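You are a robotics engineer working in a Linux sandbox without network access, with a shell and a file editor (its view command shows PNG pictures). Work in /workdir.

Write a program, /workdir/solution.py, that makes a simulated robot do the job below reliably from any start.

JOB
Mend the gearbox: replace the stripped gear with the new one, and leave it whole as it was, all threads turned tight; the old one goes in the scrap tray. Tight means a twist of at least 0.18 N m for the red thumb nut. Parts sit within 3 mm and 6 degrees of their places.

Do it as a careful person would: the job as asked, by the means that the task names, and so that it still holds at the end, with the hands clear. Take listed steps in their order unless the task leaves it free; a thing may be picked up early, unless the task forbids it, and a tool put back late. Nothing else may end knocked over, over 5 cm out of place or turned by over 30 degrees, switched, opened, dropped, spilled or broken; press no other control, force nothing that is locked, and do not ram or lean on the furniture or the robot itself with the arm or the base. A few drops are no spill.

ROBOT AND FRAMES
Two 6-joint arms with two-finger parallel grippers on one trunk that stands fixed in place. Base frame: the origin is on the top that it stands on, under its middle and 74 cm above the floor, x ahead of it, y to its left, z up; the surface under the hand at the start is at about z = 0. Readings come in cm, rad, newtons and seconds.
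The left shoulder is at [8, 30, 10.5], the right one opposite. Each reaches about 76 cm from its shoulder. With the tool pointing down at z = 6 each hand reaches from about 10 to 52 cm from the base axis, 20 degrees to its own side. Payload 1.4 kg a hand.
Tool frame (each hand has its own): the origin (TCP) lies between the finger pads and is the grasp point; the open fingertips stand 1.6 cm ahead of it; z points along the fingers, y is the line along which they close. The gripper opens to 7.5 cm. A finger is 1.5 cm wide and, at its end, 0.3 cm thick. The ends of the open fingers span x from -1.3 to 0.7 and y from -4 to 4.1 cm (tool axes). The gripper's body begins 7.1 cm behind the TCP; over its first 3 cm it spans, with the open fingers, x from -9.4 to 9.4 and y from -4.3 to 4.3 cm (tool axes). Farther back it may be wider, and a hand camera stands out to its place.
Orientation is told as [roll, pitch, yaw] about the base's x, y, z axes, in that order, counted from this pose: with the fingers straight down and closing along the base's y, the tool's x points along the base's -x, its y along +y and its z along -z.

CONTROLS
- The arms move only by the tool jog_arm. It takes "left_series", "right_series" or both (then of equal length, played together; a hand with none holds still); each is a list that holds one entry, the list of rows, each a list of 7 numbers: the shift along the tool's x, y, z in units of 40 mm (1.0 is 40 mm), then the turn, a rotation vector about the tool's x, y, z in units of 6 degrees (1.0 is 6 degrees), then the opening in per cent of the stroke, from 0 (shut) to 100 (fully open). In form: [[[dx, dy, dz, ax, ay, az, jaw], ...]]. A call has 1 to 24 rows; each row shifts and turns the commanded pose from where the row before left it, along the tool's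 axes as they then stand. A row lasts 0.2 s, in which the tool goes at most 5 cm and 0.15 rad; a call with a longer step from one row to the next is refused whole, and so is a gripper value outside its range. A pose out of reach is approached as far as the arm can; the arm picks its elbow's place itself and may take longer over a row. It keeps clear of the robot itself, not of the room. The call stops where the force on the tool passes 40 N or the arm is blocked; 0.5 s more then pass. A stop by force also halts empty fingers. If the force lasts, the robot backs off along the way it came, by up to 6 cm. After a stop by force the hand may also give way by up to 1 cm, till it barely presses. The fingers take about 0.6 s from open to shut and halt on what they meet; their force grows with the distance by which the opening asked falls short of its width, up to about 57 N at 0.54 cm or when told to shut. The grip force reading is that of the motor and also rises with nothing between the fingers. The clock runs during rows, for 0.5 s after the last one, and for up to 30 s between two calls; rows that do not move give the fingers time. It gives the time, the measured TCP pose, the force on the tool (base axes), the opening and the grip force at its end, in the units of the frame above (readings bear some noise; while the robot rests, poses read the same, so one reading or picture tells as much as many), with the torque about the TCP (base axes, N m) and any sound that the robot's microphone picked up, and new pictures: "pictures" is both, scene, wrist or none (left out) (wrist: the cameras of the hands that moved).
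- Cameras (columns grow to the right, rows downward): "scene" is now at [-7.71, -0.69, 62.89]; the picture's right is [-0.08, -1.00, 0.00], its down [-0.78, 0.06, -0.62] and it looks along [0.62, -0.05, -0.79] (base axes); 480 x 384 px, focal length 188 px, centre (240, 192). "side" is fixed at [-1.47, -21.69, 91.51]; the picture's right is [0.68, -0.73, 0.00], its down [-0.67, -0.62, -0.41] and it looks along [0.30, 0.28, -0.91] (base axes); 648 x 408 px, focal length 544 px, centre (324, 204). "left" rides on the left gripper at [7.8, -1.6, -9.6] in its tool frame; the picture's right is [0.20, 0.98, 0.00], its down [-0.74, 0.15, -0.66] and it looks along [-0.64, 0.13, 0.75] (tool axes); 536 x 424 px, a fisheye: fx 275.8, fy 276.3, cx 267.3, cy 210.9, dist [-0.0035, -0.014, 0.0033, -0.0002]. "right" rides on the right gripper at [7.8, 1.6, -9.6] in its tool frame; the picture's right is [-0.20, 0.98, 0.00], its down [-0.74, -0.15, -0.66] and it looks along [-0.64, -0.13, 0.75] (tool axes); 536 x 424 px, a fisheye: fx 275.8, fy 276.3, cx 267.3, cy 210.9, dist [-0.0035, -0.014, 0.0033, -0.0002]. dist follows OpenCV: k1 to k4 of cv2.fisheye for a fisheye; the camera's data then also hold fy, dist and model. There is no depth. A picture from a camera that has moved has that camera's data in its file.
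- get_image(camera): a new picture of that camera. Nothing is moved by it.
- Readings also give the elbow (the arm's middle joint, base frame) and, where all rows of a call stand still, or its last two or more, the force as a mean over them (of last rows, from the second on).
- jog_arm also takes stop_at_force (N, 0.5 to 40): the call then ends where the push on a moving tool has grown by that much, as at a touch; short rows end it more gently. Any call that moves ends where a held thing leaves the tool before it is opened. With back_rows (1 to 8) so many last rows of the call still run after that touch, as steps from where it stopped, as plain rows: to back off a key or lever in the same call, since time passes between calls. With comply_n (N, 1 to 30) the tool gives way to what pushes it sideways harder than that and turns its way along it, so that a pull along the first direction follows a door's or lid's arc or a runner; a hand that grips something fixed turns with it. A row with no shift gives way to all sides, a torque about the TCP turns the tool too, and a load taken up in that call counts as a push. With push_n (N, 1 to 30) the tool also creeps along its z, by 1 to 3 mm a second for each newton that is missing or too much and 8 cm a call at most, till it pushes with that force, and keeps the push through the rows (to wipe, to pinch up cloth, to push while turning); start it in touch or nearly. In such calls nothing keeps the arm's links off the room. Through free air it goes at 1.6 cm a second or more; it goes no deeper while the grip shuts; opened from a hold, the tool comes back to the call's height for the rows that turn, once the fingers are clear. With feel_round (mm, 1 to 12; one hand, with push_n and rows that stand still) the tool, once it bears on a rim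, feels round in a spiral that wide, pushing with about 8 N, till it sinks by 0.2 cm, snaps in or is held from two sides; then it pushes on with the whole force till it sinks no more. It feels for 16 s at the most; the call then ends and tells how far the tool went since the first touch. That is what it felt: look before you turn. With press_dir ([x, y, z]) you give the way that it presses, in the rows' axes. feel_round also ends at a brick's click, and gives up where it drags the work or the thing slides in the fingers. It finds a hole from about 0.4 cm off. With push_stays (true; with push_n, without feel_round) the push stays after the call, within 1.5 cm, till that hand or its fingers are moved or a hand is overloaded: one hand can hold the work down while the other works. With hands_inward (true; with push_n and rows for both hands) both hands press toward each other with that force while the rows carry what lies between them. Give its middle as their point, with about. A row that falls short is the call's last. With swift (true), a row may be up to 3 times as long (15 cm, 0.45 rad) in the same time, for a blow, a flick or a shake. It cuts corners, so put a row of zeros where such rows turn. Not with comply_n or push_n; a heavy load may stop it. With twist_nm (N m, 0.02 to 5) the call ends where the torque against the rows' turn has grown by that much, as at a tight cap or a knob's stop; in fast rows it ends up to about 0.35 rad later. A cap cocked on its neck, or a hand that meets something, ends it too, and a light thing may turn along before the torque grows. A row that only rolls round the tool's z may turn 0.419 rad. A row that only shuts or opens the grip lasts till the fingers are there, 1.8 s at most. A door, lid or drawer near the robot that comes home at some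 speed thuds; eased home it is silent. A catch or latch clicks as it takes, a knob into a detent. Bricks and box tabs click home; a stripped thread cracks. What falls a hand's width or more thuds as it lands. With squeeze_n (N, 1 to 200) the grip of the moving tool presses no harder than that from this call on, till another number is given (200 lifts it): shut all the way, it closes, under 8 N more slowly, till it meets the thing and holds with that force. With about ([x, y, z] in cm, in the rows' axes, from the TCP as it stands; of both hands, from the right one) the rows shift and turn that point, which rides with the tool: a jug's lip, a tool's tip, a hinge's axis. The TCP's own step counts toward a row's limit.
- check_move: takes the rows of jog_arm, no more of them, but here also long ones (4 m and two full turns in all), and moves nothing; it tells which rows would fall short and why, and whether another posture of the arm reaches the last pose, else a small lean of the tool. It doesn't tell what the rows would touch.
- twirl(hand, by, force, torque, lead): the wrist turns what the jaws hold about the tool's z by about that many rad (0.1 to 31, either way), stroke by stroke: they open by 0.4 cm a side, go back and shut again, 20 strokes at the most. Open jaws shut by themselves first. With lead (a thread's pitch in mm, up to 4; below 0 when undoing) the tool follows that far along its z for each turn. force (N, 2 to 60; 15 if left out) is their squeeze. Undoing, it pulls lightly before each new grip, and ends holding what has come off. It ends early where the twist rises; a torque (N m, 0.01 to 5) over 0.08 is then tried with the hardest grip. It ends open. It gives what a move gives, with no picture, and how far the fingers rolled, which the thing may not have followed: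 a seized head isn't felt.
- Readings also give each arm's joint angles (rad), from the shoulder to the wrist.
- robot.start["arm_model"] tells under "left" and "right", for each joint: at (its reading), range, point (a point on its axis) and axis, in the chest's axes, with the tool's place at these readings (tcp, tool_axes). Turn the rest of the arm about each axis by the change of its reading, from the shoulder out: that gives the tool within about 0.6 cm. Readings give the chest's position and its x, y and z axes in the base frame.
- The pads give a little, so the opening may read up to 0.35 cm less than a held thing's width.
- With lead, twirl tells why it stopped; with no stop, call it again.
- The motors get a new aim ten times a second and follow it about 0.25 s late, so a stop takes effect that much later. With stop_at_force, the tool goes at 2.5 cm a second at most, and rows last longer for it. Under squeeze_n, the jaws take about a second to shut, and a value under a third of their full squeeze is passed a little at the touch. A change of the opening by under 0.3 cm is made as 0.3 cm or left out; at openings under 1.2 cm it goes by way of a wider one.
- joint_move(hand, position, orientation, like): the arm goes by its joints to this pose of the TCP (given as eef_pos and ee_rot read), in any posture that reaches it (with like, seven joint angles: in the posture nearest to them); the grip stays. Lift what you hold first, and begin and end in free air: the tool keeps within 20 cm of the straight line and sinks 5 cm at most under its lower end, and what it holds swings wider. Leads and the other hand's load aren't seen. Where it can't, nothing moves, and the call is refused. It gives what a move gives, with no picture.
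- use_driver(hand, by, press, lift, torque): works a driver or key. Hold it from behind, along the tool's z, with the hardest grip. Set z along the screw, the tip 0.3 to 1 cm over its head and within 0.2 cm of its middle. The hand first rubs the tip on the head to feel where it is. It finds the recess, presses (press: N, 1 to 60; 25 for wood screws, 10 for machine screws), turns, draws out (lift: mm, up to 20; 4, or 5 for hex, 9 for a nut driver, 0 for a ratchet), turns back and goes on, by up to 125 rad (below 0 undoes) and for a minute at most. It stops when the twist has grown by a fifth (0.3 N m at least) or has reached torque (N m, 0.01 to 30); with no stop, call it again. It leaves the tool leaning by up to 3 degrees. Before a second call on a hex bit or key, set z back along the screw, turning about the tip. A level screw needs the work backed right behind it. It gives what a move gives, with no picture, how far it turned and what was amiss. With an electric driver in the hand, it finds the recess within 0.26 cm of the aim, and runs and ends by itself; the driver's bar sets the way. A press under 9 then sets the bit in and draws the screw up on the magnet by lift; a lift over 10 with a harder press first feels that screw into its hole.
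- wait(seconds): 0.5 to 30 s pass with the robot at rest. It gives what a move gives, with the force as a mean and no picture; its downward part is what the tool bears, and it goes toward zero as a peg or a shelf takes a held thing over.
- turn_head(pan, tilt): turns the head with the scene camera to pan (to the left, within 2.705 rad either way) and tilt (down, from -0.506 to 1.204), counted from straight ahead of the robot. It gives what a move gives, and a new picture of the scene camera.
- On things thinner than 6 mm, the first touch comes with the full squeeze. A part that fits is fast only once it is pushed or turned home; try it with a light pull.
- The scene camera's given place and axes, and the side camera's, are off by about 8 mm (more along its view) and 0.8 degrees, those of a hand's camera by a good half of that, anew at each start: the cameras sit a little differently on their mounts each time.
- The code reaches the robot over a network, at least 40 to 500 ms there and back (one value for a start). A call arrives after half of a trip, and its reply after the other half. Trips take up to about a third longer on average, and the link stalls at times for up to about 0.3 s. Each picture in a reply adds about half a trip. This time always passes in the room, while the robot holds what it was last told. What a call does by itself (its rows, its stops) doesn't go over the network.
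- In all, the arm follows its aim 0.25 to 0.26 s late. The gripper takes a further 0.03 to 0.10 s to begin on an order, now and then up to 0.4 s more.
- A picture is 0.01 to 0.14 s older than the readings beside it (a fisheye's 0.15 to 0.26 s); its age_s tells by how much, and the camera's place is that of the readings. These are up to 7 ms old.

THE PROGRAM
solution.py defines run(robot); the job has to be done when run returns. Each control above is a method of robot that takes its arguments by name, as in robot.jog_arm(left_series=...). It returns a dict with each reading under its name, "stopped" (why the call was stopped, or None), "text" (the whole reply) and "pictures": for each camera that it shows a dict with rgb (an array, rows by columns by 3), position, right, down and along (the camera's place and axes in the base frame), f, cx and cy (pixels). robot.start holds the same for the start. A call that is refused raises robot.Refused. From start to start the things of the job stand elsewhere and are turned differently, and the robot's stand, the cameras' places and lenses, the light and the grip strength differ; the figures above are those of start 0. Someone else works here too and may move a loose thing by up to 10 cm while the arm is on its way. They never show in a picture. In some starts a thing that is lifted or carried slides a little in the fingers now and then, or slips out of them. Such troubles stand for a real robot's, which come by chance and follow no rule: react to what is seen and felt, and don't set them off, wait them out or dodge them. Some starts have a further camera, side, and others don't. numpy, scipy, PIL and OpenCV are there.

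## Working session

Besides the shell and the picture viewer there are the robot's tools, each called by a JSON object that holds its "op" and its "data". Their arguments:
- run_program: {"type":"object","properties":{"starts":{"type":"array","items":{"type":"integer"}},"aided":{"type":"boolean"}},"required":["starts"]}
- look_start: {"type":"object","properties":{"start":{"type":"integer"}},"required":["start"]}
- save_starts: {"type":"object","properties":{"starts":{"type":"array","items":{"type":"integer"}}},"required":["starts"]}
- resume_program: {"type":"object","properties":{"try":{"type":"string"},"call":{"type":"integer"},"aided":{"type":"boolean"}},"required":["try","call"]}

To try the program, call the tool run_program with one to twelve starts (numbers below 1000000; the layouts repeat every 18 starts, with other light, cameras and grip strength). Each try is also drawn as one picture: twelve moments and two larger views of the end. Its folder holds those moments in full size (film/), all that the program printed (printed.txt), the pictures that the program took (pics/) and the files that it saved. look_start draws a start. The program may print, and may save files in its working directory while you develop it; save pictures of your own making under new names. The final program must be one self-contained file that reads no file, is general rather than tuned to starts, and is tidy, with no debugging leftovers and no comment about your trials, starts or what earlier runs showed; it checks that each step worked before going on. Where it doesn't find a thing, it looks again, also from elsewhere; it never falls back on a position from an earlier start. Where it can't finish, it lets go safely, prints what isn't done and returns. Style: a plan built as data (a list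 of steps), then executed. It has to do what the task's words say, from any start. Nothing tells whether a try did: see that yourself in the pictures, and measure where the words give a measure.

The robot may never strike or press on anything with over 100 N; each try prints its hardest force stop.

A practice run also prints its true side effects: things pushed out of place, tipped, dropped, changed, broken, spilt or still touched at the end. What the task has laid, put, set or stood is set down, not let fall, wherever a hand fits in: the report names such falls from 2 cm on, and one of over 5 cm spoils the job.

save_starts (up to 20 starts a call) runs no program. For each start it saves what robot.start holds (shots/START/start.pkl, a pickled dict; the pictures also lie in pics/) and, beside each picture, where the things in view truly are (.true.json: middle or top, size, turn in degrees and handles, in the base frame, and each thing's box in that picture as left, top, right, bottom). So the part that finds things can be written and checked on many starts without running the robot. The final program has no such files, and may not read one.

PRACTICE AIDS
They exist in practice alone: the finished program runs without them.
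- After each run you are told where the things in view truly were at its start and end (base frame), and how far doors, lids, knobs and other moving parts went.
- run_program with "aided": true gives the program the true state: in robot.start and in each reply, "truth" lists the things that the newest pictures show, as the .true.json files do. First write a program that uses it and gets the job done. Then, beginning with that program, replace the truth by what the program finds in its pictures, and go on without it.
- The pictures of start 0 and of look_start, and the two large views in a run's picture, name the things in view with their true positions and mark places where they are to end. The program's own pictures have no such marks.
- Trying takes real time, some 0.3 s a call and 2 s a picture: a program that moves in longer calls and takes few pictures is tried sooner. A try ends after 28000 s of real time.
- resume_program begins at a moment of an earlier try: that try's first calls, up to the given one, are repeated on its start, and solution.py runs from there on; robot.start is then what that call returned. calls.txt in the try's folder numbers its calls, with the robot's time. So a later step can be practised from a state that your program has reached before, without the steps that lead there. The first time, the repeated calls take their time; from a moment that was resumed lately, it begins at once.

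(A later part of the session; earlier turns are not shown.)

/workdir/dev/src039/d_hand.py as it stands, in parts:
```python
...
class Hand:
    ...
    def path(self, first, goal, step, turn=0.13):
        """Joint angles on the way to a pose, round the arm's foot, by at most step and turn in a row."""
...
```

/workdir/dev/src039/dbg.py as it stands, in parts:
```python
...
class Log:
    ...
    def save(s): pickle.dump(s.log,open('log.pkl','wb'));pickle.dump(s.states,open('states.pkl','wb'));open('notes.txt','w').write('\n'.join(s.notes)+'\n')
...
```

{"op": "run_program", "data": {"starts": [66,67,68,69,70,71,72,73,74,75,76,77]}}

```text
start 66: the program ran to its end; ended at 1409 s after 719 calls; force stops 0; side effects: none; picture: runs/039_start66/film.png
truly, at the start (base frame, cm): gearbox case middle [33.3, -1.0, 3.2], turned -74.0 degrees; small gear middle [32.0, 3.6, 3.9], turned -74.0 degrees; large gear middle [34.4, -4.6, 3.9], turned -74.0 degrees; new gear middle [23.5, -23.5, 1.6], turned -72.0 degrees; gearbox cover middle [33.3, -1.0, 6.4], turned -74.0 degrees; red thumb nut middle [31.0, 7.0, 6.4], turned -74.0 degrees; red thumb nut middle [35.7, -9.1, 6.4], turned -74.0 degrees; stripped gear middle [33.1, 0.2, 3.9], turned -65.0 degrees; scrap tray top [31.6, 21.2, 0.4], turned -105.0 degrees; scrap tray middle [31.6, 21.2, 1.6], turned -105.0 degrees; blue spares tray middle [28.5, -28.7, 0.5], turned -80.0 degrees; green plug middle [26.0, 43.2, 0.7], turned 180.0 degrees; gearbox leaflet middle [56.3, -13.7, 13.3], turned -91.0 degrees; blue plug middle [20.7, 43.4, 0.7], turned -180.0 degrees; shirt basket middle [34.0, -63.2, 4.0], turned 180.0 degrees; teal club t-shirt middle [33.1, -64.2, 3.9], its own corners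 (two of the hem, then the upper outer ends) [[41.2, -64.7, 0.6], [33.6, -66.5, 0.5], [31.5, -54.4, 0.5], [39.2, -71.5, 0.7]], the middle of its top edge [23.9, -58.9, 0.6], 17% lying open
truly, at the end (base frame, cm): gearbox case middle [33.3, -1.0, 3.2], turned -74.0 degrees; small gear middle [32.0, 3.6, 3.9], turned -74.0 degrees; large gear middle [34.3, -4.5, 3.9], turned -74.0 degrees; new gear middle [33.0, 0.1, 3.9], turned -18.0 degrees; gearbox cover middle [33.3, -1.1, 6.3], turned -74.0 degrees; red thumb nut middle [31.0, 7.1, 6.4], turned -89.0 degrees; red thumb nut middle [35.6, -9.0, 6.4], turned -89.0 degrees; stripped gear middle [31.8, 21.7, 1.6], turned 5.0 degrees; scrap tray top [31.6, 21.2, 0.4], turned -105.0 degrees; blue spares tray middle [28.5, -28.7, 0.5], turned -80.0 degrees; scrap tray middle [31.6, 21.2, 1.6], turned -105.0 degrees; green plug middle [26.0, 43.2, 0.7], turned 180.0 degrees; blue plug middle [20.7, 43.4, 0.7], turned -180.0 degrees; yellow plug middle [15.5, 43.2, 0.7], turned 180.0 degrees; gearbox leaflet middle [56.3, -13.7, 13.3], turned -91.0 degrees; shirt basket middle [34.0, -63.2, 4.0], turned 180.0 degrees
The right nut is tight at 0.46 N m.
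The left nut is tight at 0.50 N m.
The gearbox is mended.

start 67: the program ran to its end; ended at 1344 s after 728 calls; force stops 0; side effects: none; picture: runs/039_start67/film.png
truly, at the start (base frame, cm): gearbox case middle [34.2, -7.0, 3.2], turned -98.0 degrees; small gear middle [35.0, -2.3, 3.9], turned -98.0 degrees; large gear middle [33.7, -10.7, 3.9], turned -98.0 degrees; new gear middle [25.8, -28.1, 1.6], turned -83.0 degrees; gearbox cover middle [34.2, -7.0, 6.4], turned -98.0 degrees; red thumb nut middle [35.5, 1.3, 6.4], turned -98.0 degrees; red thumb nut middle [33.0, -15.4, 6.4], turned -98.0 degrees; stripped gear middle [34.6, -5.9, 3.9], turned -90.0 degrees; scrap tray top [31.1, 18.7, 0.4], turned -59.0 degrees; blue spares tray middle [29.7, -34.2, 0.5], turned -91.0 degrees; scrap tray middle [31.1, 18.7, 1.6], turned -59.0 degrees; green plug middle [26.0, 43.2, 0.7], turned 180.0 degrees; blue plug middle [20.7, 43.4, 0.7], turned -180.0 degrees; gearbox leaflet middle [56.4, -8.5, 13.3], turned -92.0 degrees; shirt basket middle [34.0, -63.2, 4.0], turned 180.0 degrees; teal club t-shirt middle [33.1, -64.2, 3.9], its own corners (two of the hem, then the upper outer ends) [[41.2, -64.7, 0.6], [33.6, -66.5, 0.5], [31.5, -54.4, 0.5], [39.2, -71.5, 0.7]], the middle of its top edge [23.9, -58.9, 0.6], 17% lying open
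truly, at the end (base frame, cm): gearbox case middle [34.2, -7.0, 3.2], turned -99.0 degrees; small gear middle [34.9, -2.3, 3.9], turned -99.0 degrees; large gear middle [33.6, -10.6, 3.9], turned -99.0 degrees; new gear middle [34.3, -5.8, 3.9], turned -42.0 degrees; gearbox cover middle [34.1, -7.1, 6.3], turned -99.0 degrees; red thumb nut middle [35.4, 1.3, 6.4], turned -96.0 degrees; red thumb nut middle [32.9, -15.3, 6.4], turned -99.0 degrees; stripped gear middle [31.0, 19.2, 1.6], turned -8.0 degrees; scrap tray top [31.1, 18.7, 0.4], turned -59.0 degrees; blue spares tray middle [29.7, -34.2, 0.5], turned -91.0 degrees; scrap tray middle [31.1, 18.7, 1.6], turned -59.0 degrees; green plug middle [26.0, 43.2, 0.7], turned 180.0 degrees; blue plug middle [20.7, 43.4, 0.7], turned -180.0 degrees; yellow plug middle [15.5, 43.2, 0.7], turned 180.0 degrees; shirt basket middle [34.0, -63.2, 4.0], turned 180.0 degrees; teal club t-shirt middle [33.1, -64.2, 3.9], its own corners (two of the hem, then the upper outer ends) [[41.2, -64.7, 0.6], [33.6, -66.5, 0.5], [31.5, -54.4, 0.5], [39.2, -71.5, 0.7]], the middle of its top edge [23.9, -58.9, 0.6], 17% lying open
The right nut is tight at 0.44 N m.
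The left nut is tight at 0.40 N m.
The gearbox is mended.

start 68: the program ran to its end; ended at 1315 s after 667 calls; force stops 0; side effects: none; picture: runs/039_start68/film.png
truly, at the start (base frame, cm): gearbox case middle [21.9, -6.7, 3.2], turned -95.0 degrees; small gear middle [22.3, -1.9, 3.9], turned -95.0 degrees; large gear middle [21.6, -10.4, 3.9], turned -95.0 degrees; new gear middle [25.3, -27.5, 1.6], turned -78.0 degrees; gearbox cover middle [21.9, -6.7, 6.4], turned -95.0 degrees; red thumb nut middle [22.6, 1.7, 6.4], turned -95.0 degrees; red thumb nut middle [21.2, -15.1, 6.4], turned -95.0 degrees; stripped gear middle [22.1, -5.6, 3.9], turned -86.0 degrees; scrap tray top [26.9, 19.5, 0.4], turned -78.0 degrees; blue spares tray middle [29.7, -33.2, 0.5], turned -86.0 degrees; scrap tray middle [26.9, 19.5, 1.6], turned -78.0 degrees; green plug middle [26.0, 43.2, 0.7], turned 180.0 degrees; gearbox leaflet middle [54.6, -10.1, 13.3], turned -84.0 degrees; blue plug middle [20.7, 43.4, 0.7], turned -180.0 degrees; shirt basket middle [34.0, -63.2, 4.0], turned 180.0 degrees; teal club t-shirt middle [33.1, -64.2, 3.9], its own corners (two of the hem, then the upper outer ends) [[41.2, -64.7, 0.6], [33.6, -66.5, 0.5], [31.5, -54.4, 0.5], [39.2, -71.5, 0.7]], the middle of its top edge [23.9, -58.9, 0.6], 17% lying open
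truly, at the end (base frame, cm): gearbox case middle [21.7, -6.6, 3.2], turned -95.0 degrees; small gear middle [22.2, -1.9, 3.9], turned -95.0 degrees; large gear middle [21.4, -10.3, 3.9], turned -95.0 degrees; new gear middle [21.8, -5.5, 3.9], turned -55.0 degrees; gearbox cover middle [21.7, -6.6, 6.3], turned -95.0 degrees; red thumb nut middle [22.5, 1.7, 6.4], turned -108.0 degrees; red thumb nut middle [20.9, -15.0, 6.4], turned 9.0 degrees; stripped gear middle [26.7, 20.0, 1.6], turned -6.0 degrees; scrap tray top [26.9, 19.5, 0.4], turned -78.0 degrees; blue spares tray middle [29.7, -33.2, 0.5], turned -86.0 degrees; scrap tray middle [26.9, 19.5, 1.6], turned -78.0 degrees; green plug middle [26.0, 43.2, 0.7], turned 180.0 degrees; blue plug middle [20.7, 43.4, 0.7], turned -180.0 degrees; yellow plug middle [15.5, 43.2, 0.7], turned 180.0 degrees; gearbox leaflet middle [54.6, -10.1, 13.3], turned -84.0 degrees; shirt basket middle [34.0, -63.2, 4.0], turned 180.0 degrees
The right nut is tight at 0.43 N m.
The left nut is tight at 0.47 N m.
The gearbox is mended.

start 69: the program ran to its end; ended at 1346 s after 689 calls; force stops 0; side effects: none; picture: runs/039_start69/film.png
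truly, at the start (base frame, cm): gearbox case middle [27.8, -1.7, 3.2], turned -129.0 degrees; small gear middle [30.8, 2.0, 3.9], turned -129.0 degrees; large gear middle [25.5, -4.6, 3.9], turned -129.0 degrees; new gear middle [23.1, -25.9, 1.6], turned -81.0 degrees; gearbox cover middle [27.8, -1.7, 6.4], turned -129.0 degrees; red thumb nut middle [33.1, 4.8, 6.4], turned -129.0 degrees; red thumb nut middle [22.5, -8.2, 6.4], turned -129.0 degrees; stripped gear middle [28.6, -0.9, 3.9], turned -121.0 degrees; scrap tray top [28.0, 22.3, 0.4], turned -58.0 degrees; blue spares tray middle [27.2, -31.8, 0.5], turned -89.0 degrees; scrap tray middle [28.0, 22.3, 1.6], turned -58.0 degrees; green plug middle [26.0, 43.2, 0.7], turned 180.0 degrees; blue plug middle [20.7, 43.4, 0.7], turned -180.0 degrees; gearbox leaflet middle [57.5, -10.2, 13.3], turned -81.0 degrees; shirt basket middle [34.0, -63.2, 4.0], turned 180.0 degrees; teal club t-shirt middle [33.1, -64.2, 3.9], its own corners (two of the hem, then the upper outer ends) [[41.2, -64.7, 0.6], [33.6, -66.5, 0.5], [31.5, -54.4, 0.5], [39.2, -71.5, 0.7]], the middle of its top edge [23.9, -58.9, 0.6], 17% lying open
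truly, at the end (base frame, cm): gearbox case middle [27.8, -1.6, 3.2], turned -130.0 degrees; small gear middle [30.9, 2.0, 3.9], turned -130.0 degrees; large gear middle [25.4, -4.5, 3.9], turned -130.0 degrees; new gear middle [28.5, -0.8, 3.9], turned -74.0 degrees; gearbox cover middle [27.8, -1.8, 6.3], turned -130.0 degrees; red thumb nut middle [33.2, 4.8, 6.4], turned -137.0 degrees; red thumb nut middle [22.4, -8.1, 6.4], turned -126.0 degrees; stripped gear middle [28.2, 22.5, 1.6], turned -128.0 degrees; scrap tray top [28.0, 22.3, 0.4], turned -58.0 degrees; blue spares tray middle [27.2, -31.8, 0.5], turned -89.0 degrees; scrap tray middle [28.0, 22.3, 1.6], turned -58.0 degrees; green plug middle [26.0, 43.2, 0.7], turned 180.0 degrees; blue plug middle [20.7, 43.4, 0.7], turned -180.0 degrees; teal club t-shirt middle [33.1, -64.2, 3.9], its own corners (two of the hem, then the upper outer ends) [[41.2, -64.7, 0.6], [33.6, -66.5, 0.5], [31.5, -54.4, 0.5], [39.2, -71.5, 0.7]], the middle of its top edge [23.9, -58.9, 0.6], 17% lying open; shirt basket middle [34.0, -63.2, 4.0], turned 180.0 degrees; gearbox leaflet middle [57.5, -10.2, 13.3], turned -81.0 degrees
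truly, parts that move: pizza box left front ear turns from 90 (shut) to 0 (open) degrees: -0 at the start, -0 to -0 on the way, -0 at the end; pizza box left side turns from 90 (shut) to 0 (open) degrees: 0 at the start, 0 to 0 on the way, 0 at the end; pizza box left back ear turns from 90 (shut) to 0 (open) degrees: 0 at the start, 0 to 0 on the way, 0 at the end
The right nut is tight at 0.42 N m.
The left nut is tight at 0.40 N m.
The gearbox is mended.

start 70: the program ran to its end; ended at 1507 s after 712 calls; force stops 0; side effects: none; picture: runs/039_start70/film.png
truly, at the start (base frame, cm): gearbox case middle [12.4, -7.7, 3.2], turned -94.0 degrees; small gear middle [12.7, -2.9, 3.9], turned -94.0 degrees; large gear middle [12.2, -11.4, 3.9], turned -94.0 degrees; new gear middle [24.6, -28.1, 1.6], turned -78.0 degrees; gearbox cover middle [12.4, -7.7, 6.4], turned -94.0 degrees; red thumb nut middle [13.0, 0.7, 6.4], turned -94.0 degrees; red thumb nut middle [11.9, -16.1, 6.4], turned -94.0 degrees; stripped gear middle [12.6, -6.5, 3.9], turned -85.0 degrees; scrap tray top [25.8, 17.1, 0.4], turned -101.0 degrees; blue spares tray middle [29.1, -33.8, 0.5], turned -86.0 degrees; scrap tray middle [25.8, 17.1, 1.6], turned -101.0 degrees; green plug middle [26.0, 43.2, 0.7], turned 180.0 degrees; blue plug middle [20.7, 43.4, 0.7], turned -180.0 degrees; gearbox leaflet middle [55.5, 7.1, 13.3], turned -107.0 degrees; shirt basket middle [34.0, -63.2, 4.0], turned 180.0 degrees; teal club t-shirt middle [33.1, -64.2, 3.9], its own corners (two of the hem, then the upper outer ends) [[41.2, -64.7, 0.6], [33.6, -66.5, 0.5], [31.5, -54.4, 0.5], [39.2, -71.5, 0.7]], the middle of its top edge [23.9, -58.9, 0.6], 17% lying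 open
truly, at the end (base frame, cm): gearbox case middle [12.4, -7.8, 3.2], turned -94.0 degrees; small gear middle [12.8, -3.0, 3.9], turned -94.0 degrees; large gear middle [12.2, -11.4, 3.9], turned -94.0 degrees; new gear middle [12.5, -6.6, 3.9], turned 62.0 degrees; gearbox cover middle [12.4, -7.8, 6.3], turned -94.0 degrees; red thumb nut middle [13.0, 0.6, 6.4], turned -96.0 degrees; red thumb nut middle [11.9, -16.1, 6.4], turned 87.0 degrees; stripped gear middle [25.8, 17.2, 1.6], turned -62.0 degrees; scrap tray top [25.8, 17.1, 0.4], turned -101.0 degrees; blue spares tray middle [29.1, -33.8, 0.5], turned -86.0 degrees; scrap tray middle [25.8, 17.1, 1.6], turned -101.0 degrees; green plug middle [26.0, 43.2, 0.7], turned 180.0 degrees; blue plug middle [20.7, 43.4, 0.7], turned -180.0 degrees; teal club t-shirt middle [33.1, -64.2, 3.9], its own corners (two of the hem, then the upper outer ends) [[41.2, -64.7, 0.6], [33.6, -66.5, 0.5], [31.5, -54.4, 0.5], [39.2, -71.5, 0.7]], the middle of its top edge [23.9, -58.9, 0.6], 17% lying open; shirt basket middle [34.0, -63.2, 4.0], turned 180.0 degrees; gearbox leaflet middle [55.5, 7.1, 13.3], turned -107.0 degrees
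Attempt 1 to fit the cover failed: the right hand was stopped in row 9 (right hand): the held thing left the tool; the commanded pose is now the measured one.
The right nut is tight at 0.48 N m.
The left nut is tight at 0.37 N m.
The gearbox is mended.

start 71: the program ran to its end; ended at 1337 s after 693 calls; force stops 0; side effects: none; picture: runs/039_start71/film.png
truly, at the start (base frame, cm): gearbox case middle [20.3, -3.0, 3.2], turned -32.0 degrees; small gear middle [16.3, -0.4, 3.9], turned -32.0 degrees; large gear middle [23.5, -4.9, 3.9], turned -32.0 degrees; new gear middle [26.7, -23.3, 1.6], turned -84.0 degrees; gearbox cover middle [20.3, -3.0, 6.4], turned -32.0 degrees; red thumb nut middle [13.2, 1.5, 6.4], turned -32.0 degrees; red thumb nut middle [27.4, -7.4, 6.4], turned -32.0 degrees; stripped gear middle [19.4, -2.2, 3.9], turned -24.0 degrees; scrap tray top [28.9, 19.1, 0.4], turned -95.0 degrees; blue spares tray middle [30.4, -29.4, 0.5], turned -92.0 degrees; scrap tray middle [28.9, 19.1, 1.6], turned -95.0 degrees; green plug middle [26.0, 43.2, 0.7], turned 180.0 degrees; blue plug middle [20.7, 43.4, 0.7], turned -180.0 degrees; yellow plug middle [15.5, 43.2, 0.7], turned 180.0 degrees; gearbox leaflet middle [56.3, -0.2, 13.3], turned -92.0 degrees; shirt basket middle [34.0, -63.2, 4.0], turned 180.0 degrees
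truly, at the end (base frame, cm): gearbox case middle [20.1, -3.1, 3.2], turned -33.0 degrees; small gear middle [16.1, -0.5, 3.9], turned -33.0 degrees; large gear middle [23.2, -5.2, 3.9], turned -33.0 degrees; new gear middle [19.2, -2.5, 3.9], turned 8.0 degrees; gearbox cover middle [20.1, -3.1, 6.3], turned -33.0 degrees; red thumb nut middle [13.1, 1.4, 6.4], turned 23.0 degrees; red thumb nut middle [27.1, -7.7, 6.4], turned 53.0 degrees; stripped gear middle [29.0, 19.2, 1.6], turned 36.0 degrees; scrap tray top [28.9, 19.1, 0.4], turned -95.0 degrees; blue spares tray middle [30.4, -29.4, 0.5], turned -92.0 degrees; scrap tray middle [28.9, 19.1, 1.6], turned -95.0 degrees; green plug middle [26.0, 43.2, 0.7], turned 180.0 degrees; blue plug middle [20.7, 43.4, 0.7], turned -180.0 degrees; yellow plug middle [15.5, 43.2, 0.7], turned 180.0 degrees; teal club t-shirt middle [33.1, -64.2, 3.9], its own corners (two of the hem, then the upper outer ends) [[41.2, -64.7, 0.6], [33.6, -66.5, 0.5], [31.5, -54.4, 0.5], [39.2, -71.5, 0.7]], the middle of its top edge [23.9, -58.9, 0.6], 17% lying open; shirt basket middle [34.0, -63.2, 4.0], turned 180.0 degrees
truly, parts that move: pizza box left front ear turns from 90 (shut) to 0 (open) degrees: -0 at the start, -0 to -0 on the way, -0 at the end
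The right nut is tight at 0.42 N m.
The left nut is tight at 0.40 N m.
The gearbox is mended.

start 72: the program ran to its end; ended at 1346 s after 732 calls; force stops 0; side effects: none; picture: runs/039_start72/film.png
truly, at the start (base frame, cm): gearbox case middle [20.2, 0.3, 3.2], turned -89.0 degrees; small gear middle [20.1, 5.1, 3.9], turned -89.0 degrees; large gear middle [20.3, -3.4, 3.9], turned -89.0 degrees; new gear middle [26.1, -26.0, 1.6], turned -102.0 degrees; gearbox cover middle [20.2, 0.3, 6.4], turned -89.0 degrees; red thumb nut middle [20.0, 8.7, 6.4], turned -89.0 degrees; red thumb nut middle [20.5, -8.1, 6.4], turned -89.0 degrees; stripped gear middle [20.4, 1.5, 3.9], turned -80.0 degrees; scrap tray top [29.7, 20.9, 0.4], turned -113.0 degrees; scrap tray middle [29.7, 20.9, 1.6], turned -113.0 degrees; blue spares tray middle [27.8, -33.0, 0.5], turned -110.0 degrees; green plug middle [26.0, 43.2, 0.7], turned 180.0 degrees; blue plug middle [20.7, 43.4, 0.7], turned -180.0 degrees; gearbox leaflet middle [56.7, -5.5, 13.3], turned -94.0 degrees; shirt basket middle [34.0, -63.2, 4.0], turned 180.0 degrees; teal club t-shirt middle [33.1, -64.2, 3.9], its own corners (two of the hem, then the upper outer ends) [[41.2, -64.7, 0.6], [33.6, -66.5, 0.5], [31.5, -54.4, 0.5], [39.2, -71.5, 0.7]], the middle of its top edge [23.9, -58.9, 0.6], 17% lying open
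truly, at the end (base frame, cm): gearbox case middle [20.2, 0.2, 3.2], turned -89.0 degrees; small gear middle [20.2, 5.0, 3.9], turned -89.0 degrees; large gear middle [20.3, -3.5, 3.9], turned -89.0 degrees; new gear middle [20.2, 1.4, 3.9], turned -65.0 degrees; gearbox cover middle [20.2, 0.1, 6.3], turned -90.0 degrees; red thumb nut middle [20.1, 8.6, 6.4], turned -102.0 degrees; red thumb nut middle [20.3, -8.2, 6.4], turned -112.0 degrees; stripped gear middle [29.5, 21.2, 1.6], turned 13.0 degrees; scrap tray top [29.7, 20.9, 0.4], turned -113.0 degrees; blue spares tray middle [27.8, -33.0, 0.5], turned -110.0 degrees; scrap tray middle [29.7, 20.9, 1.6], turned -113.0 degrees; green plug middle [26.0, 43.2, 0.7], turned 180.0 degrees; blue plug middle [20.7, 43.4, 0.7], turned -180.0 degrees; yellow plug middle [15.5, 43.2, 0.7], turned 180.0 degrees; teal club t-shirt middle [33.1, -64.2, 3.9], its own corners (two of the hem, then the upper outer ends) [[41.2, -64.7, 0.6], [33.6, -66.5, 0.5], [31.5, -54.4, 0.5], [39.2, -71.5, 0.7]], the middle of its top edge [23.9, -58.9, 0.6], 17% lying open; shirt basket middle [34.0, -63.2, 4.0], turned 180.0 degrees
Attempt 1 to fit the cover failed: the left hand was stopped in row 11 (left hand): the held thing left the tool; the commanded pose is now the measured one.
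The right nut is tight at 0.39 N m.
The left nut is tight at 0.43 N m.
The gearbox is mended.

start 73: the program ran to its end; ended at 1386 s after 670 calls; force stops 0; side effects: none; picture: runs/039_start73/film.png
truly, at the start (base frame, cm): gearbox case middle [21.0, -3.2, 3.2], turned -86.0 degrees; small gear middle [20.7, 1.6, 3.9], turned -86.0 degrees; large gear middle [21.3, -6.9, 3.9], turned -86.0 degrees; new gear middle [26.2, -25.4, 1.6], turned -78.0 degrees; gearbox cover middle [21.0, -3.2, 6.4], turned -86.0 degrees; red thumb nut middle [20.5, 5.2, 6.4], turned -86.0 degrees; red thumb nut middle [21.6, -11.6, 6.4], turned -86.0 degrees; stripped gear middle [21.1, -2.0, 3.9], turned -78.0 degrees; scrap tray top [24.0, 23.1, 0.4], turned -101.0 degrees; blue spares tray middle [30.6, -31.1, 0.5], turned -86.0 degrees; scrap tray middle [24.0, 23.1, 1.6], turned -101.0 degrees; green plug middle [26.0, 43.2, 0.7], turned 180.0 degrees; blue plug middle [20.7, 43.4, 0.7], turned -180.0 degrees; gearbox leaflet middle [56.4, 1.7, 13.3], turned -99.0 degrees; shirt basket middle [34.0, -63.2, 4.0], turned 180.0 degrees; teal club t-shirt middle [33.1, -64.2, 3.9], its own corners (two of the hem, then the upper outer ends) [[41.2, -64.7, 0.6], [33.6, -66.5, 0.5], [31.5, -54.4, 0.5], [39.2, -71.5, 0.7]], the middle of its top edge [23.9, -58.9, 0.6], 17% lying open
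truly, at the end (base frame, cm): gearbox case middle [21.1, -3.2, 3.2], turned -86.0 degrees; small gear middle [20.8, 1.6, 3.9], turned -86.0 degrees; large gear middle [21.3, -6.8, 3.9], turned -86.0 degrees; new gear middle [21.0, -2.0, 3.9], turned -178.0 degrees; gearbox cover middle [21.0, -3.3, 6.3], turned -86.0 degrees; red thumb nut middle [20.5, 5.2, 6.4], turned -6.0 degrees; red thumb nut middle [21.6, -11.5, 6.4], turned -69.0 degrees; stripped gear middle [24.0, 23.3, 1.6], turned 11.0 degrees; scrap tray top [24.0, 23.1, 0.4], turned -101.0 degrees; blue spares tray middle [30.6, -31.1, 0.5], turned -86.0 degrees; scrap tray middle [24.0, 23.1, 1.6], turned -101.0 degrees; green plug middle [26.0, 43.2, 0.7], turned 180.0 degrees; blue plug middle [20.7, 43.4, 0.7], turned -180.0 degrees; teal club t-shirt middle [33.1, -64.2, 3.9], its own corners (two of the hem, then the upper outer ends) [[41.2, -64.7, 0.6], [33.6, -66.5, 0.5], [31.5, -54.4, 0.5], [39.2, -71.5, 0.7]], the middle of its top edge [23.9, -58.9, 0.6], 17% lying open; shirt basket middle [34.0, -63.2, 4.0], turned 180.0 degrees; gearbox leaflet middle [56.4, 1.7, 13.3], turned -99.0 degrees
The right nut is tight at 0.33 N m.
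The left nut is tight at 0.45 N m.
The gearbox is mended.

start 74: the program ran to its end; ended at 1502 s after 708 calls; force stops 0; side effects: none; picture: runs/039_start74/film.png
truly, at the start (base frame, cm): gearbox case middle [25.5, -2.4, 3.2], turned -102.0 degrees; small gear middle [26.5, 2.3, 3.9], turned -102.0 degrees; large gear middle [24.7, -6.0, 3.9], turned -102.0 degrees; new gear middle [25.5, -29.0, 1.6], turned -82.0 degrees; gearbox cover middle [25.5, -2.4, 6.4], turned -102.0 degrees; red thumb nut middle [27.3, 5.8, 6.4], turned -102.0 degrees; red thumb nut middle [23.6, -10.6, 6.4], turned -102.0 degrees; stripped gear middle [25.8, -1.3, 3.9], turned -94.0 degrees; scrap tray top [28.5, 22.1, 0.4], turned -55.0 degrees; blue spares tray middle [29.5, -35.0, 0.5], turned -90.0 degrees; scrap tray middle [28.5, 22.1, 1.6], turned -55.0 degrees; green plug middle [26.0, 43.2, 0.7], turned 180.0 degrees; gearbox leaflet middle [55.2, -12.7, 13.3], turned -82.0 degrees; blue plug middle [20.7, 43.4, 0.7], turned -180.0 degrees; shirt basket middle [34.0, -63.2, 4.0], turned 180.0 degrees; teal club t-shirt middle [33.1, -64.2, 3.9], its own corners (two of the hem, then the upper outer ends) [[41.2, -64.7, 0.6], [33.6, -66.5, 0.5], [31.5, -54.4, 0.5], [39.2, -71.5, 0.7]], the middle of its top edge [23.9, -58.9, 0.6], 17% lying open
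truly, at the end (base frame, cm): gearbox case middle [25.4, -2.3, 3.2], turned -102.0 degrees; small gear middle [26.4, 2.3, 3.9], turned -102.0 degrees; large gear middle [24.6, -5.9, 3.9], turned -102.0 degrees; new gear middle [25.6, -1.2, 3.9], turned -30.0 degrees; gearbox cover middle [25.4, -2.4, 6.3], turned -102.0 degrees; red thumb nut middle [27.2, 5.9, 6.4], turned -88.0 degrees; red thumb nut middle [23.6, -10.5, 6.4], turned -33.0 degrees; stripped gear middle [28.5, 22.5, 1.6], turned -123.0 degrees; scrap tray top [28.5, 22.1, 0.4], turned -55.0 degrees; blue spares tray middle [29.5, -35.0, 0.5], turned -90.0 degrees; scrap tray middle [28.5, 22.1, 1.6], turned -55.0 degrees; green plug middle [26.0, 43.2, 0.7], turned 180.0 degrees; blue plug middle [20.7, 43.4, 0.7], turned -180.0 degrees; gearbox leaflet middle [55.2, -12.7, 13.3], turned -82.0 degrees; teal club t-shirt middle [33.1, -64.2, 3.9], its own corners (two of the hem, then the upper outer ends) [[41.2, -64.7, 0.6], [33.6, -66.5, 0.5], [31.5, -54.4, 0.5], [39.2, -71.5, 0.7]], the middle of its top edge [23.9, -58.9, 0.6], 17% lying open; shirt basket middle [34.0, -63.2, 4.0], turned 180.0 degrees
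Attempt 1 to fit the new gear failed: the new gear is not where it was.
The right nut is tight at 0.38 N m.
The left nut is tight at 0.39 N m.
The gearbox is mended.

start 75: the program ran to its end; ended at 1423 s after 723 calls; force stops 0; side effects: none; picture: runs/039_start75/film.png
truly, at the start (base frame, cm): gearbox case middle [25.1, -2.9, 3.2], turned -86.0 degrees; small gear middle [24.7, 1.9, 3.9], turned -86.0 degrees; large gear middle [25.3, -6.6, 3.9], turned -86.0 degrees; new gear middle [18.7, -24.2, 1.6], turned -80.0 degrees; gearbox cover middle [25.1, -2.9, 6.4], turned -86.0 degrees; red thumb nut middle [24.5, 5.5, 6.4], turned -86.0 degrees; red thumb nut middle [25.6, -11.3, 6.4], turned -86.0 degrees; stripped gear middle [25.1, -1.7, 3.9], turned -78.0 degrees; scrap tray top [21.7, 20.6, 0.4], turned -97.0 degrees; blue spares tray middle [22.9, -30.1, 0.5], turned -88.0 degrees; gearbox leaflet middle [47.9, -8.7, 13.3], turned -85.0 degrees; scrap tray middle [21.7, 20.6, 1.6], turned -97.0 degrees; green plug middle [21.0, 43.2, 0.7], turned 180.0 degrees; yellow plug middle [10.5, 43.2, 0.7], turned 180.0 degrees; shirt basket middle [29.0, -63.2, 4.0], turned 180.0 degrees; teal club t-shirt middle [28.1, -64.2, 3.9], its own corners (two of the hem, then the upper outer ends) [[36.2, -64.7, 0.6], [28.6, -66.5, 0.5], [26.5, -54.4, 0.5], [34.2, -71.5, 0.7]], the middle of its top edge [18.9, -58.9, 0.6], 17% lying open
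truly, at the end (base frame, cm): gearbox case middle [25.0, -2.9, 3.2], turned -87.0 degrees; small gear middle [24.7, 1.9, 3.9], turned -87.0 degrees; large gear middle [25.2, -6.6, 3.9], turned -87.0 degrees; new gear middle [24.9, -1.8, 3.9], turned -14.0 degrees; gearbox cover middle [25.0, -2.9, 6.3], turned -87.0 degrees; red thumb nut middle [24.5, 5.5, 6.4], turned -139.0 degrees; red thumb nut middle [25.5, -11.3, 6.4], turned -117.0 degrees; stripped gear middle [22.0, 20.9, 1.6], turned 2.0 degrees; scrap tray top [21.7, 20.6, 0.4], turned -97.0 degrees; blue spares tray middle [22.9, -30.1, 0.5], turned -88.0 degrees; scrap tray middle [21.7, 20.6, 1.6], turned -97.0 degrees; green plug middle [21.0, 43.2, 0.7], turned 180.0 degrees; gearbox leaflet middle [47.9, -8.7, 13.3], turned -85.0 degrees; shirt basket middle [29.0, -63.2, 4.0], turned 180.0 degrees; teal club t-shirt middle [28.1, -64.2, 3.9], its own corners (two of the hem, then the upper outer ends) [[36.2, -64.7, 0.6], [28.6, -66.5, 0.5], [26.5, -54.4, 0.5], [34.2, -71.5, 0.7]], the middle of its top edge [18.9, -58.9, 0.6], 17% lying open
The right nut is tight at 0.48 N m.
The left nut is tight at 0.42 N m.
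The gearbox is mended.

start 76: the program ran to its end; ended at 1401 s after 718 calls; force stops 0; side effects: none; picture: runs/039_start76/film.png
truly, at the start (base frame, cm): gearbox case middle [23.7, -2.3, 3.2], turned -147.0 degrees; small gear middle [27.7, 0.4, 3.9], turned -147.0 degrees; large gear middle [20.6, -4.3, 3.9], turned -147.0 degrees; new gear middle [26.6, -27.4, 1.6], turned -91.0 degrees; gearbox cover middle [23.7, -2.3, 6.4], turned -147.0 degrees; red thumb nut middle [30.7, 2.4, 6.4], turned -147.0 degrees; red thumb nut middle [16.7, -6.9, 6.4], turned -147.0 degrees; stripped gear middle [24.8, -1.7, 3.9], turned -138.0 degrees; scrap tray top [26.4, 18.9, 0.4], turned -100.0 degrees; blue spares tray middle [29.6, -33.9, 0.5], turned -99.0 degrees; scrap tray middle [26.4, 18.9, 1.6], turned -100.0 degrees; green plug middle [26.0, 43.2, 0.7], turned 180.0 degrees; gearbox leaflet middle [55.0, -9.9, 13.3], turned -96.0 degrees; blue plug middle [20.7, 43.4, 0.7], turned -180.0 degrees; shirt basket middle [34.0, -63.2, 4.0], turned 180.0 degrees; teal club t-shirt middle [33.1, -64.2, 3.9], its own corners (two of the hem, then the upper outer ends) [[41.2, -64.7, 0.6], [33.6, -66.5, 0.5], [31.5, -54.4, 0.5], [39.2, -71.5, 0.7]], the middle of its top edge [23.9, -58.9, 0.6], 17% lying open
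truly, at the end (base frame, cm): gearbox case middle [23.8, -2.3, 3.2], turned -146.0 degrees; small gear middle [27.7, 0.4, 3.9], turned -146.0 degrees; large gear middle [20.7, -4.4, 3.9], turned -146.0 degrees; new gear middle [24.7, -1.7, 3.9], turned -89.0 degrees; gearbox cover middle [23.7, -2.4, 6.3], turned -146.0 degrees; red thumb nut middle [30.7, 2.4, 6.4], turned 176.0 degrees; red thumb nut middle [16.8, -7.0, 6.4], turned -75.0 degrees; stripped gear middle [26.4, 19.0, 1.6], turned -139.0 degrees; scrap tray top [26.4, 18.9, 0.4], turned -100.0 degrees; blue spares tray middle [29.6, -33.9, 0.5], turned -99.0 degrees; scrap tray middle [26.4, 18.9, 1.6], turned -100.0 degrees; green plug middle [26.0, 43.2, 0.7], turned 180.0 degrees; blue plug middle [20.7, 43.4, 0.7], turned -180.0 degrees; yellow plug middle [15.5, 43.2, 0.7], turned 180.0 degrees; gearbox leaflet middle [55.0, -9.9, 13.3], turned -96.0 degrees; teal club t-shirt middle [33.1, -64.2, 3.9], its own corners (two of the hem, then the upper outer ends) [[41.2, -64.7, 0.6], [33.6, -66.5, 0.5], [31.5, -54.4, 0.5], [39.2, -71.5, 0.7]], the middle of its top edge [23.9, -58.9, 0.6], 17% lying open
The right nut is tight at 0.35 N m.
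Attempt 1 to screw the left nut on tight failed: the left nut is not where it was.
The left nut is tight at 0.40 N m.
The gearbox is mended.

start 77: the program ran to its end; ended at 1264 s after 711 calls; force stops 0; side effects: none; picture: runs/039_start77/film.png
truly, at the start (base frame, cm): gearbox case middle [30.6, 0.4, 3.2], turned -115.0 degrees; small gear middle [32.6, 4.7, 3.9], turned -115.0 degrees; large gear middle [29.0, -3.0, 3.9], turned -115.0 degrees; new gear middle [26.1, -20.0, 1.6], turned -83.0 degrees; gearbox cover middle [30.6, 0.4, 6.4], turned -115.0 degrees; red thumb nut middle [34.1, 8.0, 6.4], turned -115.0 degrees; red thumb nut middle [27.0, -7.3, 6.4], turned -115.0 degrees; stripped gear middle [31.2, 1.4, 3.9], turned -107.0 degrees; scrap tray top [28.3, 24.3, 0.4], turned -115.0 degrees; blue spares tray middle [30.0, -26.2, 0.5], turned -92.0 degrees; scrap tray middle [28.3, 24.3, 1.6], turned -115.0 degrees; green plug middle [26.0, 48.2, 0.7], turned 180.0 degrees; blue plug middle [20.7, 48.4, 0.7], turned -180.0 degrees; shirt basket middle [34.0, -58.2, 4.0], turned 180.0 degrees; teal club t-shirt middle [33.1, -59.2, 3.9], its own corners (two of the hem, then the upper outer ends) [[41.2, -59.7, 0.6], [33.6, -61.5, 0.5], [31.5, -49.4, 0.5], [39.2, -66.5, 0.7]], the middle of its top edge [23.9, -53.9, 0.6], 17% lying open; yellow plug middle [15.5, 48.2, 0.7], turned 180.0 degrees
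truly, at the end (base frame, cm): gearbox case middle [30.6, 0.4, 3.2], turned -115.0 degrees; small gear middle [32.6, 4.7, 3.9], turned -115.0 degrees; large gear middle [29.0, -3.0, 3.9], turned -115.0 degrees; new gear middle [31.0, 1.4, 3.9], turned -59.0 degrees; gearbox cover middle [30.6, 0.4, 6.3], turned -115.0 degrees; red thumb nut middle [34.1, 8.0, 6.4], turned -120.0 degrees; red thumb nut middle [27.0, -7.2, 6.4], turned -109.0 degrees; stripped gear middle [28.5, 24.4, 1.6], turned -122.0 degrees; scrap tray top [28.3, 24.3, 0.4], turned -115.0 degrees; scrap tray middle [28.3, 24.3, 1.6], turned -115.0 degrees; blue spares tray middle [30.0, -26.2, 0.5], turned -92.0 degrees; green plug middle [26.0, 48.2, 0.7], turned 180.0 degrees; blue plug middle [20.7, 48.4, 0.7], turned -180.0 degrees; yellow plug middle [15.5, 48.2, 0.7], turned 180.0 degrees; teal club t-shirt middle [33.1, -59.2, 3.9], its own corners (two of the hem, then the upper outer ends) [[41.2, -59.7, 0.6], [33.6, -61.5, 0.5], [31.5, -49.4, 0.5], [39.2, -66.5, 0.7]], the middle of its top edge [23.9, -53.9, 0.6], 17% lying open; shirt basket middle [34.0, -58.2, 4.0], turned 180.0 degrees
The right nut is tight at 0.48 N m.
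The left nut is tight at 0.40 N m.
The gearbox is mended.
```

```bash
cd /workdir && md5sum solution.py dev/final039.py && wc -l solution.py && ls runs | tail -20 && ls runs/039_start70 && cat runs/039_start70/printed.txt | head -80
```

```text
9b0168a1deba384e51cf7e1c7c9c1479  solution.py
9b0168a1deba384e51cf7e1c7c9c1479  dev/final039.py
1926 solution.py
038_start59
038_start60
038_start61
038_start62
038_start63
038_start64
038_start65
039_start66
039_start67
039_start68
039_start69
039_start70
039_start71
039_start72
039_start73
039_start74
039_start75
039_start76
039_start77
rep
calls.txt
film
film.png
pics
printed.txt
solution.py
Attempt 1 to fit the cover failed: the right hand was stopped in row 9 (right hand): the held thing left the tool; the commanded pose is now the measured one.
The right nut is tight at 0.48 N m.
The left nut is tight at 0.37 N m.
The gearbox is mended.
```

```bash
cd /workdir && for s in 66 67 68 69 70 71 72 73 74 75 76 77; do echo "=== $s"; cat runs/039_start$s/printed.txt | tail -25; done
```

```text
=== 66
The right nut is tight at 0.46 N m.
The left nut is tight at 0.50 N m.
The gearbox is mended.
=== 67
The right nut is tight at 0.44 N m.
The left nut is tight at 0.40 N m.
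The gearbox is mended.
=== 68
The right nut is tight at 0.43 N m.
The left nut is tight at 0.47 N m.
The gearbox is mended.
=== 69
The right nut is tight at 0.42 N m.
The left nut is tight at 0.40 N m.
The gearbox is mended.
=== 70
Attempt 1 to fit the cover failed: the right hand was stopped in row 9 (right hand): the held thing left the tool; the commanded pose is now the measured one.
The right nut is tight at 0.48 N m.
The left nut is tight at 0.37 N m.
The gearbox is mended.
=== 71
The right nut is tight at 0.42 N m.
The left nut is tight at 0.40 N m.
The gearbox is mended.
=== 72
Attempt 1 to fit the cover failed: the left hand was stopped in row 11 (left hand): the held thing left the tool; the commanded pose is now the measured one.
The right nut is tight at 0.39 N m.
The left nut is tight at 0.43 N m.
The gearbox is mended.
=== 73
The right nut is tight at 0.33 N m.
The left nut is tight at 0.45 N m.
The gearbox is mended.
=== 74
Attempt 1 to fit the new gear failed: the new gear is not where it was.
The right nut is tight at 0.38 N m.
The left nut is tight at 0.39 N m.
The gearbox is mended.
=== 75
The right nut is tight at 0.48 N m.
The left nut is tight at 0.42 N m.
The gearbox is mended.
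=== 76
The right nut is tight at 0.35 N m.
Attempt 1 to screw the left nut on tight failed: the left nut is not where it was.
The left nut is tight at 0.40 N m.
The gearbox is mended.
=== 77
The right nut is tight at 0.48 N m.
The left nut is tight at 0.40 N m.
The gearbox is mended.
```

View /workdir/runs/039_start70/film.png

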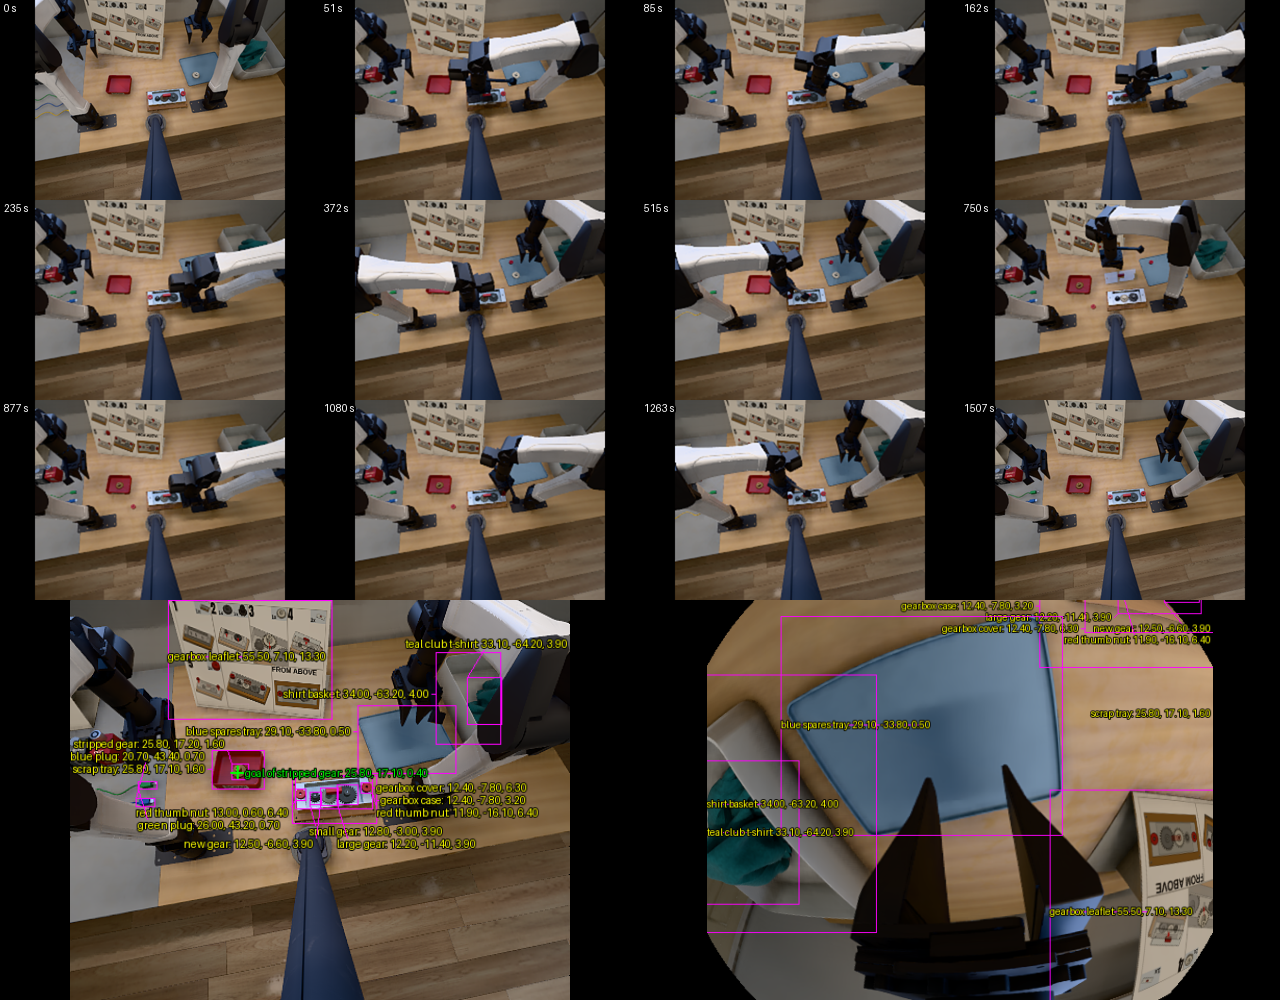

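```bash
cd /workdir && ls runs/rep | tail; ls dev | head -80; for s in 70 72 74 76; do echo "== $s"; ls runs/039_start$s/film; wc -l runs/039_start$s/calls.txt; grep -n -i "left the tool\|thud" runs/039_start$s/calls.txt | head; done; head -20 runs/039_start70/calls.txt
```

```text
log.pkl
notes.txt
L.py
Mn.pkl
TR.pkl
arm.py
ba0.py
ba1.py
ba2.py
ba3.py
base.py
cam.py
dimfit.py
e1.py
e2.py
e3.py
e4.py
ed.py
fallback.py
final024.py
final025.py
final038.py
final039.py
fing.pkl
hand.py
kin.py
lay.py
lib.py
mk.sh
mkset.py
new.png
nset.pkl
nut.png
plot.py
rep.py
scenes0.png
scenes1.png
scenes2.png
set.pkl
show.py
side0.png
src014
src019
src023
src024
src025
src027
src033
src036
src039
t0.py
t1.py
t10.py
t11.py
t12.py
t13.py
t14.py
t15.py
t16.py
t17.py
t18.py
t19.py
t2.py
t20.py
t21.py
t22.py
t23.py
t24.py
t25.py
t26.py
t27.py
t28.py
t29.py
t3.py
t30.py
t31.py
t32.py
t33.sh
t34.py
t35.py
t36.py
== 70
00_0s.png
01_51s.png
02_85s.png
03_162s.png
04_235s.png
05_372s.png
06_515s.png
07_750s.png
08_877s.png
09_1080s.png
10_1263s.png
11_1507s.png
712 runs/039_start70/calls.txt
== 72
00_0s.png
01_28s.png
02_79s.png
03_135s.png
04_200s.png
05_317s.png
06_435s.png
07_682s.png
08_802s.png
09_941s.png
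10_1160s.png
11_1346s.png
732 runs/039_start72/calls.txt
== 74
00_0s.png
01_43s.png
02_81s.png
03_159s.png
04_232s.png
05_367s.png
06_513s.png
07_751s.png
08_878s.png
09_1085s.png
10_1272s.png
11_1502s.png
708 runs/039_start74/calls.txt
== 76
00_0s.png
01_46s.png
02_82s.png
03_153s.png
04_219s.png
05_344s.png
06_478s.png
07_692s.png
08_816s.png
09_1004s.png
10_1175s.png
11_1401s.png
718 runs/039_start76/calls.txt
1 0.2 s get_image
2 4.0 s jog_arm
3 6.5 s jog_arm
4 7.0 s check_move
5 12.7 s jog_arm
6 14.2 s jog_arm
7 15.6 s wait
8 16.0 s get_image
9 17.2 s check_move
10 22.9 s jog_arm
11 24.4 s wait
12 24.7 s get_image
13 25.4 s check_move
14 27.9 s jog_arm
15 29.3 s wait
16 29.7 s get_image
17 30.3 s check_move
18 32.8 s jog_arm
19 34.2 s wait
20 34.6 s get_image
```

```bash
cd /workdir && python3 - <<'E'
from PIL import Image, ImageDraw
import glob,os
for s in (74,76):
    fs=sorted(glob.glob(f'runs/039_start{s}/film/*.png'))
    ims=[Image.open(f).convert('RGB') for f in fs]
    print(s,ims[0].size)
    sel=[0,5,6,7,8,9,10,11]
    w,h=ims[0].size
    sc=1.0
    out=Image.new('RGB',(4*w,2*h))
    for k,i in enumerate(sel):
        im=ims[i].copy(); ImageDraw.Draw(im).text((4,4),os.path.basename(fs[i]),fill=(255,255,0))
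        out.paste(im,((k%4)*w,(k//4)*h))
    out.save(f'dev/chk039_{s}.png')
E
ls runs/039_start74/pics | wc -l; ls runs/039_start74/pics | grep -v json | grep scene | tr '\n' ' '; echo; ls runs/039_start76/pics | grep -v json | grep scene | tr '\n' ' '
```

```text
74 (640, 400)
76 (640, 400)
132
000_scene.png 001_scene.png 
000_scene.png 001_scene.png 
```

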